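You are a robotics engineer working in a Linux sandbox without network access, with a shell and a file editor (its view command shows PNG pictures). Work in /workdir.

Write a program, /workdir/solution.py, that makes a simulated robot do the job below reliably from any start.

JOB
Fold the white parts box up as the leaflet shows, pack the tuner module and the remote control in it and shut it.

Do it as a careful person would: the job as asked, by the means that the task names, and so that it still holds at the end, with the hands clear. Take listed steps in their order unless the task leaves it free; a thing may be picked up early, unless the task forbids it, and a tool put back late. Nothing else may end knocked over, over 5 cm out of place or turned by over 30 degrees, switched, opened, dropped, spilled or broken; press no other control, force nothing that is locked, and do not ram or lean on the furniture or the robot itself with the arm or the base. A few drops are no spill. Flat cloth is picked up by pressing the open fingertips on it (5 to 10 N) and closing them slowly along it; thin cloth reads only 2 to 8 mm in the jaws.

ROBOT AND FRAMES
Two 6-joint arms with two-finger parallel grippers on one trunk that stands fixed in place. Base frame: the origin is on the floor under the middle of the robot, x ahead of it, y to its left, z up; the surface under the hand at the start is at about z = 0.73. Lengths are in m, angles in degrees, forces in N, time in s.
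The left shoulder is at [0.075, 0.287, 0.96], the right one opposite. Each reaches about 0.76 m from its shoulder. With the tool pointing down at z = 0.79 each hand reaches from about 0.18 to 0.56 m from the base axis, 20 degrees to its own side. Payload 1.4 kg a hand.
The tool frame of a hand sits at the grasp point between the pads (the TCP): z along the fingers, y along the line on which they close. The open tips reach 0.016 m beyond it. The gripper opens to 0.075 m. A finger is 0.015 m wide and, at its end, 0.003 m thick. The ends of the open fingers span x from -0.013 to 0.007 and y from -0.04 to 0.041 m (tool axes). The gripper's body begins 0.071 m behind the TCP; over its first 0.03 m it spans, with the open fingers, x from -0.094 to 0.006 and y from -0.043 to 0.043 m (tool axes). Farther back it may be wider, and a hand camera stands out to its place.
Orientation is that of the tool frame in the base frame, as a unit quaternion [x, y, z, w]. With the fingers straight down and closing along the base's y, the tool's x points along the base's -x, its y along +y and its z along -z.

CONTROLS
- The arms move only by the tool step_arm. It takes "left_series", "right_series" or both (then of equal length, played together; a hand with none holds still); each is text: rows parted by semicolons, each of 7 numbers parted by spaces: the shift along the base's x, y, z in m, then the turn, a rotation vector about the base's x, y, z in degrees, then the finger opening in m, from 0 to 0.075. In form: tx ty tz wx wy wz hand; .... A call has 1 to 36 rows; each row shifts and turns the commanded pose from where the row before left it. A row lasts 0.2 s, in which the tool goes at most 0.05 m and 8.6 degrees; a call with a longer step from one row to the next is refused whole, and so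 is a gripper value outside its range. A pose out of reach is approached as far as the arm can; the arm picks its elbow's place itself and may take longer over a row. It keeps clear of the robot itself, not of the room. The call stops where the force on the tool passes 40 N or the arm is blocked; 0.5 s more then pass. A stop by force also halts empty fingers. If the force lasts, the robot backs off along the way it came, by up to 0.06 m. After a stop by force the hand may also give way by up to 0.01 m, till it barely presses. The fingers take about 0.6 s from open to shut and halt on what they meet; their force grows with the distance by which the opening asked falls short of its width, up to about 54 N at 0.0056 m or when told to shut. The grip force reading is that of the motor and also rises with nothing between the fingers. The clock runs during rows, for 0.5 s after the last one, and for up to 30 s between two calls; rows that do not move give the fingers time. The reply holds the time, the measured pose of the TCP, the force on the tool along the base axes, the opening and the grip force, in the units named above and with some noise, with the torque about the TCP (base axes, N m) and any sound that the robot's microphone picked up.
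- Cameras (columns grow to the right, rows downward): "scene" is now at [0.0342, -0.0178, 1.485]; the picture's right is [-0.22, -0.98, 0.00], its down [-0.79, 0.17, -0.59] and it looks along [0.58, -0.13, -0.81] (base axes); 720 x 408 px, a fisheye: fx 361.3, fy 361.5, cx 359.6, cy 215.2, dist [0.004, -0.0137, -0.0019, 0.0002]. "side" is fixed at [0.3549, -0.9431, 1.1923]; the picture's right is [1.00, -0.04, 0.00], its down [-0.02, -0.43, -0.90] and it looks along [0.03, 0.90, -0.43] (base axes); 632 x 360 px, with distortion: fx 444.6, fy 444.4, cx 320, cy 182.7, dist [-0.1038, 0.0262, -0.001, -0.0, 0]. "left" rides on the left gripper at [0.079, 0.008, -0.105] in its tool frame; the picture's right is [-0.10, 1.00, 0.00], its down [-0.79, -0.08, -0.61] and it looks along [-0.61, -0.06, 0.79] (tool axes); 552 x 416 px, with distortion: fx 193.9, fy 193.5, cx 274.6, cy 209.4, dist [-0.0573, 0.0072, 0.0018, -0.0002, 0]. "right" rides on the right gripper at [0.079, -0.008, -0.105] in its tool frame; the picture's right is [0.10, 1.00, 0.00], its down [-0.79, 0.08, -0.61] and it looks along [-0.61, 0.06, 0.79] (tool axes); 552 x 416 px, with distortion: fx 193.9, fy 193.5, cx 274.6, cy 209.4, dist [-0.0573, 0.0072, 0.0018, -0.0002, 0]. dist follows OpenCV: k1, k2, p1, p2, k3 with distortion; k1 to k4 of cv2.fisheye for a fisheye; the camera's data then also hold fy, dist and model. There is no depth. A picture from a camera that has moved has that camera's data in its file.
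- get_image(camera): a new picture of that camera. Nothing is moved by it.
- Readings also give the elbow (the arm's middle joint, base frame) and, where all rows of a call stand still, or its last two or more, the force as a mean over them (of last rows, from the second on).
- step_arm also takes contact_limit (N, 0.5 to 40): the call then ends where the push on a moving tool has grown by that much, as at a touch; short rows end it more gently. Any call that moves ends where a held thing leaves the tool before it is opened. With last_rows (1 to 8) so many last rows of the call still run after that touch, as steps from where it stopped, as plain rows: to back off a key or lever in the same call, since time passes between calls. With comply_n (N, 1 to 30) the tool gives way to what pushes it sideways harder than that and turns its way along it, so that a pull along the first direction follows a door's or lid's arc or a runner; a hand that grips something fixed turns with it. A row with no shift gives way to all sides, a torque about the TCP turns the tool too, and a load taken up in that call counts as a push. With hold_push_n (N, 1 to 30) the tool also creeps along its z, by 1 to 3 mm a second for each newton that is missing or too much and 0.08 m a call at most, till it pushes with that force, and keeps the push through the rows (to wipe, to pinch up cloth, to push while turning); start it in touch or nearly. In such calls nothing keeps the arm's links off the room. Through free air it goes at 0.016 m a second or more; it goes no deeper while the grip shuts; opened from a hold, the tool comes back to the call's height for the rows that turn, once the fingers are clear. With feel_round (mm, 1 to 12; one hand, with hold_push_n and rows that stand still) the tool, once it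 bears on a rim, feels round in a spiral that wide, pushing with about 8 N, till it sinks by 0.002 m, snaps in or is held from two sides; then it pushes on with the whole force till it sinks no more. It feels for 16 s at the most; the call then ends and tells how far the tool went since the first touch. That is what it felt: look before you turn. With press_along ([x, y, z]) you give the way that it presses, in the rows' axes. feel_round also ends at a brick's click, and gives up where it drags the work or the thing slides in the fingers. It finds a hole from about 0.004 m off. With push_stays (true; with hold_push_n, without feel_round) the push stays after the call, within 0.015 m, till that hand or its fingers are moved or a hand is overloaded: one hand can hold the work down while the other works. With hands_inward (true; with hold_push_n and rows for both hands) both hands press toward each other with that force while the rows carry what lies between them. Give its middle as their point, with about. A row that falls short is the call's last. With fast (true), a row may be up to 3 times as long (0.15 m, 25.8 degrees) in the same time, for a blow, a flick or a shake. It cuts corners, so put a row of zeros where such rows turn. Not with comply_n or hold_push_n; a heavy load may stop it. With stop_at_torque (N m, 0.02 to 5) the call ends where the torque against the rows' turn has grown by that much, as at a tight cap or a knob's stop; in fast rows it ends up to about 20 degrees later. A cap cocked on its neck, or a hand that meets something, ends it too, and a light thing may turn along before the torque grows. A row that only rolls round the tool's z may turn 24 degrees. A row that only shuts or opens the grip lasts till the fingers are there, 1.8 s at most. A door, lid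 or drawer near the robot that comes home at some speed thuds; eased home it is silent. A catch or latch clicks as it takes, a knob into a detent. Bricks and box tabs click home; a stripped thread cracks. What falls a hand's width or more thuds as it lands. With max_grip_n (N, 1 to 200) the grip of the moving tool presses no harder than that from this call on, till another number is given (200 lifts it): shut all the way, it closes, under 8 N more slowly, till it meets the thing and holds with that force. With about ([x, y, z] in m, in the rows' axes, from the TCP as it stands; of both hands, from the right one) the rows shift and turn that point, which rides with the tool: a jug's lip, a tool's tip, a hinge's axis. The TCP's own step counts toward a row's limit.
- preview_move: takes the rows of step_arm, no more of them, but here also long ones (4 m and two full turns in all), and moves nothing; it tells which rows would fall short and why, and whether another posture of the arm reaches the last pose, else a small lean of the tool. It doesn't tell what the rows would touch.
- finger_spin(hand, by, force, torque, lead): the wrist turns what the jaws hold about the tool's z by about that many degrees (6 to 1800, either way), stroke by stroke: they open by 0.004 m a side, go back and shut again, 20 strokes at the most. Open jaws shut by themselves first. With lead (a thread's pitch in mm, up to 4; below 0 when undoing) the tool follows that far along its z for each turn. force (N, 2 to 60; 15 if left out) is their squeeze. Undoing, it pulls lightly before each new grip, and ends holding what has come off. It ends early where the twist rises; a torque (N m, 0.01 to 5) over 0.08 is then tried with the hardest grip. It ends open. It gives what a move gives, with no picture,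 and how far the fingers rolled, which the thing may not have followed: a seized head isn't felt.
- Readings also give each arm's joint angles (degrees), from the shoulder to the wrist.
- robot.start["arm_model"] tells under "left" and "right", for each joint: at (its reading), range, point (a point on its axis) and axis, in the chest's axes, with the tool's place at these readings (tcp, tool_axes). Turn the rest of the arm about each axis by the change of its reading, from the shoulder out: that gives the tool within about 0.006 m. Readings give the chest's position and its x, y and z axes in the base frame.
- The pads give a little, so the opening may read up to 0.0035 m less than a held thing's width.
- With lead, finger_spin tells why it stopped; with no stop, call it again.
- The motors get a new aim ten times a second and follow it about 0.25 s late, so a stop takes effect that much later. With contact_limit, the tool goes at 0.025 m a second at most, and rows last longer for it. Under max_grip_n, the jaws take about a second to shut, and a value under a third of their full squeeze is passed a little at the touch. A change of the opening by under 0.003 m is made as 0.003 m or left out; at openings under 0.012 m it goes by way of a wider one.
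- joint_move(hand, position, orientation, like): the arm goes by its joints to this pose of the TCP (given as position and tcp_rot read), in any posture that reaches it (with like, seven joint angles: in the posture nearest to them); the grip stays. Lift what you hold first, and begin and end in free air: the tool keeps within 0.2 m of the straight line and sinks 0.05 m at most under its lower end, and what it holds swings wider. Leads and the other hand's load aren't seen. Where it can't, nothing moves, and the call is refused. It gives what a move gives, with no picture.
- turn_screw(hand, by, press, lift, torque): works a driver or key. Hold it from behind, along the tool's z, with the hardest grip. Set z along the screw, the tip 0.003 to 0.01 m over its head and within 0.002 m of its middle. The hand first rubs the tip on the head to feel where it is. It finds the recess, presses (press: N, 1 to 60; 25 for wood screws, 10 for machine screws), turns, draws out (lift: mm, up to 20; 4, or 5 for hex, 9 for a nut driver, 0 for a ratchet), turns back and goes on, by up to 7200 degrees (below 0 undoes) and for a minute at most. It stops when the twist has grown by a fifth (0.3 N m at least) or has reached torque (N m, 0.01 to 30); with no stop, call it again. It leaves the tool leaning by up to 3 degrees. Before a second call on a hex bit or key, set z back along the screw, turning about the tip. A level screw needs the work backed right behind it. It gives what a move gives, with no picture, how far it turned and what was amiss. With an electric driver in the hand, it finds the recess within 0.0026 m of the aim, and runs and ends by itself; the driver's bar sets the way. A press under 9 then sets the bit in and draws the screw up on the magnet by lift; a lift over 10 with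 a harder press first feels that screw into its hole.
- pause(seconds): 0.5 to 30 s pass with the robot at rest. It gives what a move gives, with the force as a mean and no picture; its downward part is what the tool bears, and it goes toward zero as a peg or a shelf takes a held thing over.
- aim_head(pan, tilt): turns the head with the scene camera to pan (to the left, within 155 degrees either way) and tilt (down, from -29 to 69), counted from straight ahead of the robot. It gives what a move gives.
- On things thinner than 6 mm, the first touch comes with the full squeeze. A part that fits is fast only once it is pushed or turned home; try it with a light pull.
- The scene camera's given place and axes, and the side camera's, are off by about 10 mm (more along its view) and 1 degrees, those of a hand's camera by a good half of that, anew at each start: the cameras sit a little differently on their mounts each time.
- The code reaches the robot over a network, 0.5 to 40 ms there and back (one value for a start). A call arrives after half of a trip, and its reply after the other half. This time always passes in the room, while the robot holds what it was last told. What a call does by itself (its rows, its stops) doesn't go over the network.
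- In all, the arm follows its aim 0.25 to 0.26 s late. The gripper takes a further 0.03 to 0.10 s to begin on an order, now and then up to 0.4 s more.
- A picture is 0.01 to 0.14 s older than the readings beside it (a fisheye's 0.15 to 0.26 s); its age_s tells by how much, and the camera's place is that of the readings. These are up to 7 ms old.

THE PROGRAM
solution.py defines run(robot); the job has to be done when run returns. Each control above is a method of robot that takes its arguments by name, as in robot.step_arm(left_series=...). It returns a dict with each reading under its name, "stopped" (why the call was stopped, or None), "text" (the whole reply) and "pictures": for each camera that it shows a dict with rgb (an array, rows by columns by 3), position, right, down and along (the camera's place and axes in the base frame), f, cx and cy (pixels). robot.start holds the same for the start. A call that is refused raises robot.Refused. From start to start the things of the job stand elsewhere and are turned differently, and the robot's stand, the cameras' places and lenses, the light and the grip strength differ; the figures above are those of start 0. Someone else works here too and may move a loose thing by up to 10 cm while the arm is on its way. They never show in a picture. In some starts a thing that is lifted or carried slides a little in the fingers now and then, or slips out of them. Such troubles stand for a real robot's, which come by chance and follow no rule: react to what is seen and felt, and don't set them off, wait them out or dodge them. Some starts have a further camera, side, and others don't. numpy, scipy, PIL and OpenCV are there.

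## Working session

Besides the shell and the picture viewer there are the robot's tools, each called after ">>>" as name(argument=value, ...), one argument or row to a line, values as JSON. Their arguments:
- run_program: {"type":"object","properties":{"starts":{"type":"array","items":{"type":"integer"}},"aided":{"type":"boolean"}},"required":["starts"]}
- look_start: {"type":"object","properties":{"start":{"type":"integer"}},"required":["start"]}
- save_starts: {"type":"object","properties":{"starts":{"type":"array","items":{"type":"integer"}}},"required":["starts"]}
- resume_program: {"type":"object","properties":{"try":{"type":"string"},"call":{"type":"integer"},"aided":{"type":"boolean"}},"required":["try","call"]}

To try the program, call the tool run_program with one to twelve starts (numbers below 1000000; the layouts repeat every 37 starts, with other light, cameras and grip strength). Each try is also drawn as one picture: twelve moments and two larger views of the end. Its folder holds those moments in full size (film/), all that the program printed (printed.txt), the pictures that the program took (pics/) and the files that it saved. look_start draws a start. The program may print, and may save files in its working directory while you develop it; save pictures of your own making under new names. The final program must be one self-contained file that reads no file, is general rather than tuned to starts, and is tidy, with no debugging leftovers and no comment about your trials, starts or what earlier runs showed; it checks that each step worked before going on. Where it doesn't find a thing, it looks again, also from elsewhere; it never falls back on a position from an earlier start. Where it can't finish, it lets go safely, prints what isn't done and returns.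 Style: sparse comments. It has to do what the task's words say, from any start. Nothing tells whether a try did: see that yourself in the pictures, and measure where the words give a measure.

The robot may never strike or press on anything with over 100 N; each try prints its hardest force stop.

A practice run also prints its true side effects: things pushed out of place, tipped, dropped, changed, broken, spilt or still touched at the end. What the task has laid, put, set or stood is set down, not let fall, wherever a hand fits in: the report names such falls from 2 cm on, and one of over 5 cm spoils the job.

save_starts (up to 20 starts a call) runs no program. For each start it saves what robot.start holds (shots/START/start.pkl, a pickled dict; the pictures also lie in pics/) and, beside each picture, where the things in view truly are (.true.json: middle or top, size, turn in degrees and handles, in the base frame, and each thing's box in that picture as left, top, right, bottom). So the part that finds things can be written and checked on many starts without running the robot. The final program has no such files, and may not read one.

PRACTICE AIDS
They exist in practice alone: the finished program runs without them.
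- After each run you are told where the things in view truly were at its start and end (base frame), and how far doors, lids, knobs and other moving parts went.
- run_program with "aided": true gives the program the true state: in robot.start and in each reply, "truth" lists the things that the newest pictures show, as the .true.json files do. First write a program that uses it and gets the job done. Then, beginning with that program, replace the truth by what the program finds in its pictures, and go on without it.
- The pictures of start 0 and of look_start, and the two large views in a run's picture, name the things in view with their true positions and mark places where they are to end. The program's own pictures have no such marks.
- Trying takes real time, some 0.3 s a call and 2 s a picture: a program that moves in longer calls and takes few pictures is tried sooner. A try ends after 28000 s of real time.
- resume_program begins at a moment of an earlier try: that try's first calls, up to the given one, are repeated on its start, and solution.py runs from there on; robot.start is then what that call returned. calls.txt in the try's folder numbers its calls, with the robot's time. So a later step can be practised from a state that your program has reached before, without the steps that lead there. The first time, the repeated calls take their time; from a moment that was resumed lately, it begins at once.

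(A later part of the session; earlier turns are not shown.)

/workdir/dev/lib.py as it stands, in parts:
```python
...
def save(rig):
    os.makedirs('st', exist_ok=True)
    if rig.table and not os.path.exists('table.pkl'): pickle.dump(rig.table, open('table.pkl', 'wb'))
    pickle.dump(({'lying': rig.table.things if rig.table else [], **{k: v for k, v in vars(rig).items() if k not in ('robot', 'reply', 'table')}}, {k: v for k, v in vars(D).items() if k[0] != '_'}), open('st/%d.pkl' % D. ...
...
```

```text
truly, at the start (base frame, m): white parts box middle [0.388, -0.074, 0.731], turned 3.0 degrees; tuner module middle [0.289, 0.336, 0.738], turned -168.0 degrees; white parts box inside top [0.388, -0.072, 0.733], turned 3.0 degrees; remote control middle [0.459, -0.367, 0.738], turned -158.0 degrees; white parts box back wall middle [0.382, 0.027, 0.731], turned to -0.0 degrees (shut 90.0, open 0.0); white parts box lid middle [0.377, 0.122, 0.731], turned to -0.0 degrees (shut 90.0, open 0.0); white parts box left lid wing middle [0.263, 0.119, 0.731], turned to 0.0 degrees (shut 90.0, open 0.0); white parts box left back ear middle [0.257, 0.017, 0.731], turned to 0.0 degrees (shut 90.0, open 0.0); white parts box lid flap middle [0.372, 0.213, 0.731], turned to -0.0 degrees (shut 90.0, open 0.0); white parts box left side middle [0.263, -0.081, 0.731], turned to 0.0 degrees (shut 90.0, open 0.0); white parts box left front ear middle [0.268, -0.178, 0.731], turned to -0.0 degrees (shut 90.0, open 0.0); white parts box right lid wing middle [0.491, 0.132, 0.731], turned to 0.0 degrees (shut 90.0, open 0.0); white parts box right back ear middle [0.508, 0.031, 0.731], turned to 0.0 degrees (shut 90.0, open 0.0); white parts box front wall middle [0.394, -0.174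, 0.731], turned to -0.0 degrees (shut 90.0, open 0.0); white parts box wall top middle [0.395, -0.207, 0.731], turned to -0.0 degrees (shut 90.0, open 0.0); white parts box inner wall middle [0.397, -0.239, 0.731], turned to -0.0 degrees (shut 90.0, open 0.0)
truly, at the end (base frame, m): white parts box middle [0.403, -0.023, 0.731], turned 0.0 degrees; tuner module middle [0.39, -0.05, 0.741], turned -89.0 degrees; white parts box inside top [0.403, -0.022, 0.733], turned 0.0 degrees; remote control middle [0.399, 0.009, 0.741], turned -92.0 degrees; white parts box wall top middle [0.403, -0.092, 0.79], turned to 80.9 degrees (shut 90.0, open 0.0); white parts box left front ear middle [0.336, -0.092, 0.761], turned to 89.6 degrees (shut 90.0, open 0.0); green magnet ring middle [0.288, -0.586, 0.745], turned -78.0 degrees; white parts box front wall middle [0.403, -0.095, 0.761], turned to 89.6 degrees (shut 90.0, open 0.0); white parts box inner wall middle [0.403, -0.088, 0.762], turned to 98.3 degrees (shut 90.0, open 0.0); spacer ring middle [0.388, -0.585, 0.745], turned -90.0 degrees; white parts box lid flap middle [0.403, -0.084, 0.762], turned to 86.9 degrees (shut 90.0, open 0.0); white parts box right front ear middle [0.47, -0.091, 0.761], turned to 89.6 degrees (shut 90.0, open 0.0); white parts box left back ear middle [0.335, 0.042, 0.761], turned to 94.2 degrees (shut 90.0, open 0.0); white parts box back wall middle [0.402, 0.049, 0.761], turned to 88.4 degrees (shut 90.0, open 0.0); white parts box left side middle [0.306, -0.024, 0.761], turned to 89.7 degrees (shut 90.0, open 0.0); white parts box left lid wing middle [0.314, -0.02, 0.766], turned to 99.2 degrees (shut 90.0, open 0.0)
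truly, parts that move: white parts box back wall turns from 90 (shut) to 0 (open) degrees: -0 at the start, -1.3 to 90.6 on the way, 88.4 at the end; white parts box lid turns from 90 (shut) to 0 (open) degrees: -0 at the start, -0.2 to 93 on the way, 93 at the end; white parts box left lid wing turns from 90 (shut) to 0 (open) degrees: 0 at the start, 0 to 167.1 on the way, 99.2 at the end; white parts box left back ear turns from 90 (shut) to 0 (open) degrees: 0 at the start, -24.2 to 162.9 on the way, 94.2 at the end; white parts box lid flap turns from 90 (shut) to 0 (open) degrees: -0 at the start, -0 to 113 on the way, 86.9 at the end; white parts box left side turns from 90 (shut) to 0 (open) degrees: 0 at the start, 0 to 146.5 on the way, 89.7 at the end; white parts box left front ear turns from 90 (shut) to 0 (open) degrees: -0 at the start, -23.9 to 145.1 on the way, 89.6 at the end; white parts box right lid wing turns from 90 (shut) to 0 (open) degrees: 0 at the start, 0 to 170.9 on the way, 101.4 at the end
Trying again to bend up the left side: a move was cut short: out of reach.
Trying again to bend up the left side: a move was cut short: out of reach.
Trying again to bend up the left side: a move was cut short: out of reach.
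The box is folded, packed and shut.

start 290: the program ran to its end; ended at 1181 s after 585 calls; force stops 2, the hardest at 40 N; side effects: none; picture: runs/094_start290/film.png
truly, at the start (base frame, m): white parts box middle [0.36, 0.183, 0.731], turned -3.0 degrees; tuner module middle [0.36, 0.568, 0.738], turned 130.0 degrees; white parts box inside top [0.36, 0.185, 0.733], turned -3.0 degrees; remote control middle [0.3, -0.132, 0.738], turned 57.0 degrees; white parts box left front ear middle [0.229, 0.093, 0.731], turned to -0.0 degrees (shut 90.0, open 0.0); white parts box wall top middle [0.352, 0.051, 0.731], turned to -0.0 degrees (shut 90.0, open 0.0); white parts box inner wall middle [0.35, 0.019, 0.731], turned to -0.0 degrees (shut 90.0, open 0.0); white parts box front wall middle [0.354, 0.083, 0.731], turned to -0.0 degrees (shut 90.0, open 0.0); white parts box left back ear middle [0.241, 0.288, 0.731], turned to 0.0 degrees (shut 90.0, open 0.0); white parts box back wall middle [0.366, 0.284, 0.731], turned to -0.0 degrees (shut 90.0, open 0.0); white parts box left side middle [0.235, 0.191, 0.731], turned to 0.0 degrees (shut 90.0, open 0.0); white parts box left lid wing middle [0.259, 0.389, 0.731], turned to 0.0 degrees (shut 90.0, open 0.0); white parts box lid middle [0.372, 0.379, 0.731], turned to -0.0 degrees (shut 90.0, open 0.0); white parts box right front ear middle [0.48, 0.079, 0.731], turned to -0.0 degrees (shut 90.0, open 0.0); white parts box lid flap middle [0.377, 0.47, 0.731], turned to -0.0 degrees (shut 90.0, open 0.0); white parts box right back ear middle [0.491, 0.273, 0.731], turned to 0.0 degrees (shut 90.0, open 0.0)
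truly, at the end (base frame, m): white parts box middle [0.4, 0.029, 0.731], turned 0.0 degrees; tuner module middle [0.396, 0.014, 0.741], turned 88.0 degrees; white parts box inside top [0.4, 0.031, 0.733], turned 0.0 degrees; remote control middle [0.399, 0.065, 0.741], turned 90.0 degrees; green magnet ring middle [0.288, -0.386, 0.745], turned -78.0 degrees; spacer ring middle [0.388, -0.385, 0.745], turned -90.0 degrees; blue magnet ring middle [0.288, -0.452, 0.745], turned -78.0 degrees; red magnet ring middle [0.383, -0.45, 0.745], turned -105.0 degrees; ring board middle [0.338, -0.485, 0.737], turned -90.0 degrees; spacer ring middle [0.293, -0.519, 0.745], turned -90.0 degrees; green magnet ring middle [0.383, -0.518, 0.745], turned -105.0 degrees; white parts box left back ear middle [0.333, 0.097, 0.761], turned to 89.9 degrees (shut 90.0, open 0.0); magnet carrier middle [0.528, -0.4, 0.751], turned -90.0 degrees; red magnet ring middle [0.288, -0.586, 0.745], turned -78.0 degrees; white parts box back wall middle [0.4, 0.102, 0.761], turned to 88.0 degrees (shut 90.0, open 0.0); blue magnet ring middle [0.383, -0.584, 0.745], turned -105.0 degrees
truly, parts that move: white parts box left front ear turns from 90 (shut) to 0 (open) degrees: -0 at the start, -24.4 to 147.8 on the way, 89.6 at the end; white parts box wall top turns from 90 (shut) to 0 (open) degrees: -0 at the start, -0.1 to 97.1 on the way, 79.9 at the end; white parts box inner wall turns from 90 (shut) to 0 (open) degrees: -0 at the start, -1 to 109.5 on the way, 99.2 at the end; white parts box front wall turns from 90 (shut) to 0 (open) degrees: -0 at the start, -0.2 to 89.9 on the way, 89.6 at the end; white parts box left back ear turns from 90 (shut) to 0 (open) degrees: 0 at the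 start, -24.7 to 163.6 on the way, 89.9 at the end; white parts box back wall turns from 90 (shut) to 0 (open) degrees: -0 at the start, -1.2 to 90.5 on the way, 88 at the end; white parts box left side turns from 90 (shut) to 0 (open) degrees: 0 at the start, 0 to 146.7 on the way, 89.6 at the end; white parts box left lid wing turns from 90 (shut) to 0 (open) degrees: 0 at the start, 0 to 167.3 on the way, 99 at the end
Trying again to roll the front wall over the ears: a move was cut short: stopped in row 3 (right hand): the force on the tool passed its limit at 40 N (the readings are from after the stop); the commanded pose is now the measured one.
The box is folded, packed and shut.

start 292: the program ran to its end; ended at 1085 s after 552 calls; force stops 0; side effects: none; picture: runs/094_start292/film.png
truly, at the start (base frame, m): white parts box middle [0.352, 0.002, 0.731], turned 2.0 degrees; tuner module middle [0.586, 0.417, 0.738], turned 154.0 degrees; white parts box inside top [0.352, 0.003, 0.733], turned 2.0 degrees; remote control middle [0.52, -0.223, 0.738], turned -102.0 degrees; white parts box inner wall middle [0.359, -0.163, 0.731], turned to -0.0 degrees (shut 90.0, open 0.0); white parts box wall top middle [0.357, -0.131, 0.731], turned to -0.0 degrees (shut 90.0, open 0.0); white parts box lid middle [0.343, 0.198, 0.731], turned to 0.0 degrees (shut 90.0, open 0.0); white parts box back wall middle [0.347, 0.102, 0.731], turned to -0.0 degrees (shut 90.0, open 0.0); white parts box front wall middle [0.356, -0.099, 0.731], turned to -0.0 degrees (shut 90.0, open 0.0); white parts box right lid wing middle [0.457, 0.206, 0.731], turned to 0.0 degrees (shut 90.0, open 0.0); white parts box right back ear middle [0.473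, 0.105, 0.731], turned to 0.0 degrees (shut 90.0, open 0.0); white parts box lid flap middle [0.339, 0.289, 0.731], turned to -0.0 degrees (shut 90.0, open 0.0); white parts box right front ear middle [0.481, -0.09, 0.731], turned to -0.0 degrees (shut 90.0, open 0.0); white parts box left lid wing middle [0.229, 0.196, 0.731], turned to 0.0 degrees (shut 90.0, open 0.0); white parts box left front ear middle [0.231, -0.101, 0.731], turned to -0.0 degrees (shut 90.0, open 0.0); white parts box left back ear middle [0.222, 0.094, 0.731], turned to 0.0 degrees (shut 90.0, open 0.0)
truly, at the end (base frame, m): white parts box middle [0.397, 0.031, 0.731], turned 4.0 degrees; tuner module middle [0.402, 0.017, 0.741], turned 95.0 degrees; white parts box inside top [0.397, 0.033, 0.733], turned 4.0 degrees; remote control middle [0.396, 0.062, 0.741], turned -85.0 degrees; green magnet ring middle [0.288, -0.436, 0.745], turned -78.0 degrees; spacer ring middle [0.388, -0.435, 0.745], turned -90.0 degrees; blue magnet ring middle [0.288, -0.502, 0.745], turned -78.0 degrees; red magnet ring middle [0.383, -0.5, 0.745], turned -105.0 degrees; ring board middle [0.338, -0.535, 0.737], turned -90.0 degrees; spacer ring middle [0.293, -0.569, 0.745], turned -90.0 degrees; white parts box left back ear middle [0.325, 0.094, 0.761], turned to 89.6 degrees (shut 90.0, open 0.0); white parts box back wall middle [0.392, 0.103, 0.761], turned to 88.0 degrees (shut 90.0, open 0.0); green magnet ring middle [0.383, -0.568, 0.745], turned -105.0 degrees; magnet carrier middle [0.528, -0.45, 0.751], turned -90.0 degrees; white parts box right back ear middle [0.459, 0.104, 0.761], turned to 89.8 degrees (shut 90.0, open 0.0); white parts box left front ear middle [0.335, -0.042,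 0.761], turned to 89.6 degrees (shut 90.0, open 0.0)
truly, parts that move: white parts box inner wall turns from 90 (shut) to 0 (open) degrees: -0 at the start, -3 to 109.9 on the way, 98.5 at the end; white parts box wall top turns from 90 (shut) to 0 (open) degrees: -0 at the start, -0.1 to 96.6 on the way, 80.7 at the end; white parts box lid turns from 90 (shut) to 0 (open) degrees: 0 at the start, -0.3 to 94.1 on the way, 94.1 at the end; white parts box back wall turns from 90 (shut) to 0 (open) degrees: -0 at the start, -0.1 to 90.6 on the way, 88 at the end; white parts box front wall turns from 90 (shut) to 0 (open) degrees: -0 at the start, -1.4 to 90 on the way, 89.6 at the end; white parts box right lid wing turns from 90 (shut) to 0 (open) degrees: 0 at the start, 0 to 170.2 on the way, 100.7 at the end; white parts box right back ear turns from 90 (shut) to 0 (open) degrees: 0 at the start, -16.6 to 162.7 on the way, 89.8 at the end; white parts box lid flap turns from 90 (shut) to 0 (open) degrees: -0 at the start, -0 to 110.9 on the way, 85.7 at the end
Trying again to bend the top of the front wall: a move was cut short: stopped in row 1 (left hand): the arm was blocked (hand on something outside); the commanded pose is now the measured one.
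The box is folded, packed and shut.

start 294: the program ran to its end; ended at 1101 s after 544 calls; force stops 0; side effects: none; picture: runs/094_start294/film.png
truly, at the start (base frame, m): white parts box middle [0.495, -0.036, 0.731], turned 12.0 degrees; tuner module middle [0.559, 0.385, 0.738], turned 132.0 degrees; white parts box inside top [0.495, -0.034, 0.733], turned 12.0 degrees; remote control middle [0.509, -0.469, 0.738], turned -153.0 degrees; white parts box left lid wing middle [0.341, 0.135, 0.731], turned to 0.0 degrees (shut 90.0, open 0.0); white parts box lid middle [0.453, 0.156, 0.731], turned to -0.0 degrees (shut 90.0, open 0.0); white parts box lid flap middle [0.434, 0.245, 0.731], turned to -0.0 degrees (shut 90.0, open 0.0); white parts box left back ear middle [0.352, 0.033, 0.731], turned to 0.0 degrees (shut 90.0, open 0.0); white parts box back wall middle [0.474, 0.062, 0.731], turned to -0.0 degrees (shut 90.0, open 0.0); white parts box right lid wing middle [0.564, 0.183, 0.731], turned to 0.0 degrees (shut 90.0, open 0.0); white parts box left front ear middle [0.393, -0.158, 0.731], turned to -0.0 degrees (shut 90.0, open 0.0); white parts box left side middle [0.372, -0.063, 0.731], turned to 0.0 degrees (shut 90.0, open 0.0); white parts box right back ear middle [0.597, 0.086, 0.731], turned to 0.0 degrees (shut 90.0, open 0.0); white parts box front wall middle [0.516, -0.135, 0.731], turned to -0.0 degrees (shut 90.0, open 0.0); white parts box wall top middle [0.523, -0.166, 0.731], turned to -0.0 degrees (shut 90.0, open 0.0); white parts box inner wall middle [0.53, -0.197, 0.731], turned to -0.0 degrees (shut 90.0, open 0.0)
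truly, at the end (base frame, m): white parts box middle [0.409, -0.013, 0.731], turned 3.0 degrees; tuner module middle [0.409, -0.039, 0.741], turned 92.0 degrees; white parts box inside top [0.409, -0.011, 0.733], turned 3.0 degrees; remote control middle [0.402, 0.02, 0.741], turned -89.0 degrees; white parts box left front ear middle [0.346, -0.085, 0.761], turned to 89.6 degrees (shut 90.0, open 0.0); white parts box wall top middle [0.413, -0.081, 0.79], turned to 80.9 degrees (shut 90.0, open 0.0); white parts box front wall middle [0.413, -0.085, 0.761], turned to 89.6 degrees (shut 90.0, open 0.0); green magnet ring middle [0.388, -0.586, 0.745], turned -78.0 degrees; white parts box inner wall middle [0.413, -0.077, 0.762], turned to 98.3 degrees (shut 90.0, open 0.0); white parts box lid flap middle [0.413, -0.073, 0.762], turned to 87.5 degrees (shut 90.0, open 0.0); white parts box left back ear middle [0.338, 0.048, 0.761], turned to 96.1 degrees (shut 90.0, open 0.0); white parts box back wall middle [0.405, 0.059, 0.761], turned to 88.7 degrees (shut 90.0, open 0.0); white parts box right front ear middle [0.48, -0.078, 0.761], turned to 89.6 degrees (shut 90.0, open 0.0); white parts box left side middle [0.313, -0.018, 0.761], turned to 89.6 degrees (shut 90.0, open 0.0); white parts box left lid wing middle [0.321, -0.014, 0.767], turned to 99.9 degrees (shut 90.0, open 0.0); spacer ring middle [0.488, -0.585, 0.745], turned -90.0 degrees
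truly, parts that move: white parts box left lid wing turns from 90 (shut) to 0 (open) degrees: 0 at the start, 0 to 168.4 on the way, 99.9 at the end; white parts box lid turns from 90 (shut) to 0 (open) degrees: -0 at the start, -0.3 to 92.5 on the way, 92.5 at the end; white parts box lid flap turns from 90 (shut) to 0 (open) degrees: -0 at the start, -0 to 111 on the way, 87.5 at the end; white parts box left back ear turns from 90 (shut) to 0 (open) degrees: 0 at the start, -25.4 to 161.6 on the way, 96.1 at the end; white parts box back wall turns from 90 (shut) to 0 (open) degrees: -0 at the start, -0.6 to 90.7 on the way, 88.7 at the end; white parts box right lid wing turns from 90 (shut) to 0 (open) degrees: 0 at the start, 0 to 168.2 on the way, 99.9 at the end; white parts box left front ear turns from 90 (shut) to 0 (open) degrees: -0 at the start, -25.2 to 143.9 on the way, 89.6 at the end; white parts box left side turns from 90 (shut) to 0 (open) degrees: 0 at the start, 0 to 146.9 on the way, 89.6 at the end
The box is folded, packed and shut.
```

```bash
cd /workdir && md5sum solution.py runs/094_start260/solution.py && python - <<'E'
from PIL import Image, ImageDraw
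import glob
ds=sorted(glob.glob('runs/094_start*'))
W,H=320,250
m=Image.new('RGB',(W*4,H*3))
for i,d in enumerate(ds):
    im=Image.open(sorted(glob.glob(d+'/film/*'))[-1]).convert('RGB'); w,h=im.size
    im=im.crop((w//2-170,int(h*0.3),w//2+170,int(h*0.3)+266)).resize((W,H),Image.LANCZOS)
    ImageDraw.Draw(im).text((4,4),d[-3:],fill=(255,255,0))
    m.paste(im,(i%4*W,i//4*H))
m.save('view/ends.png')
E
```

```text
c16630b75a63d6475649c6e041d90f26  solution.py
c16630b75a63d6475649c6e041d90f26  runs/094_start260/solution.py
```

View /workdir/view/ends.png

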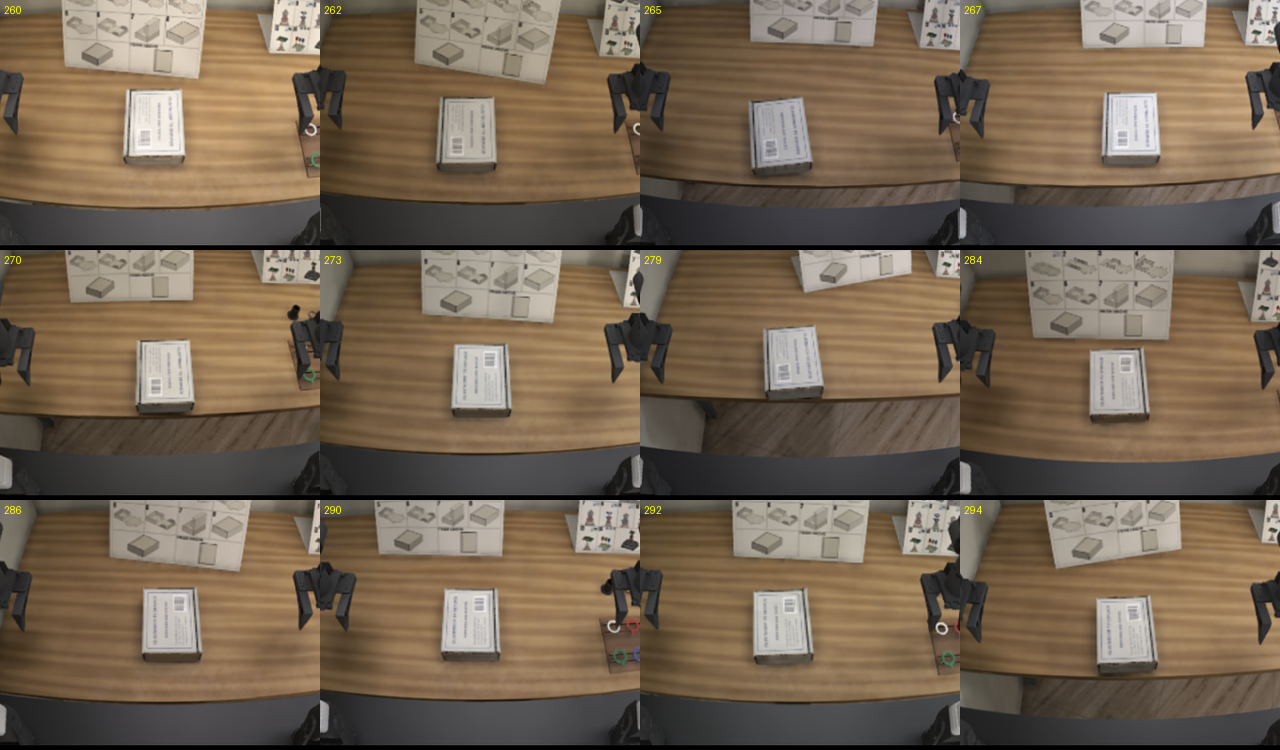

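```bash
cd /workdir; md5sum solution.py /tmp/solution_094.py; wc -l solution.py; python -m py_compile solution.py && echo ok; grep -nE "open\(|pickle|truth|np\.load|imread|imwrite|\.save\(" solution.py | head
```

```text
c16630b75a63d6475649c6e041d90f26  solution.py
c16630b75a63d6475649c6e041d90f26  /tmp/solution_094.py
2151 solution.py
ok
```

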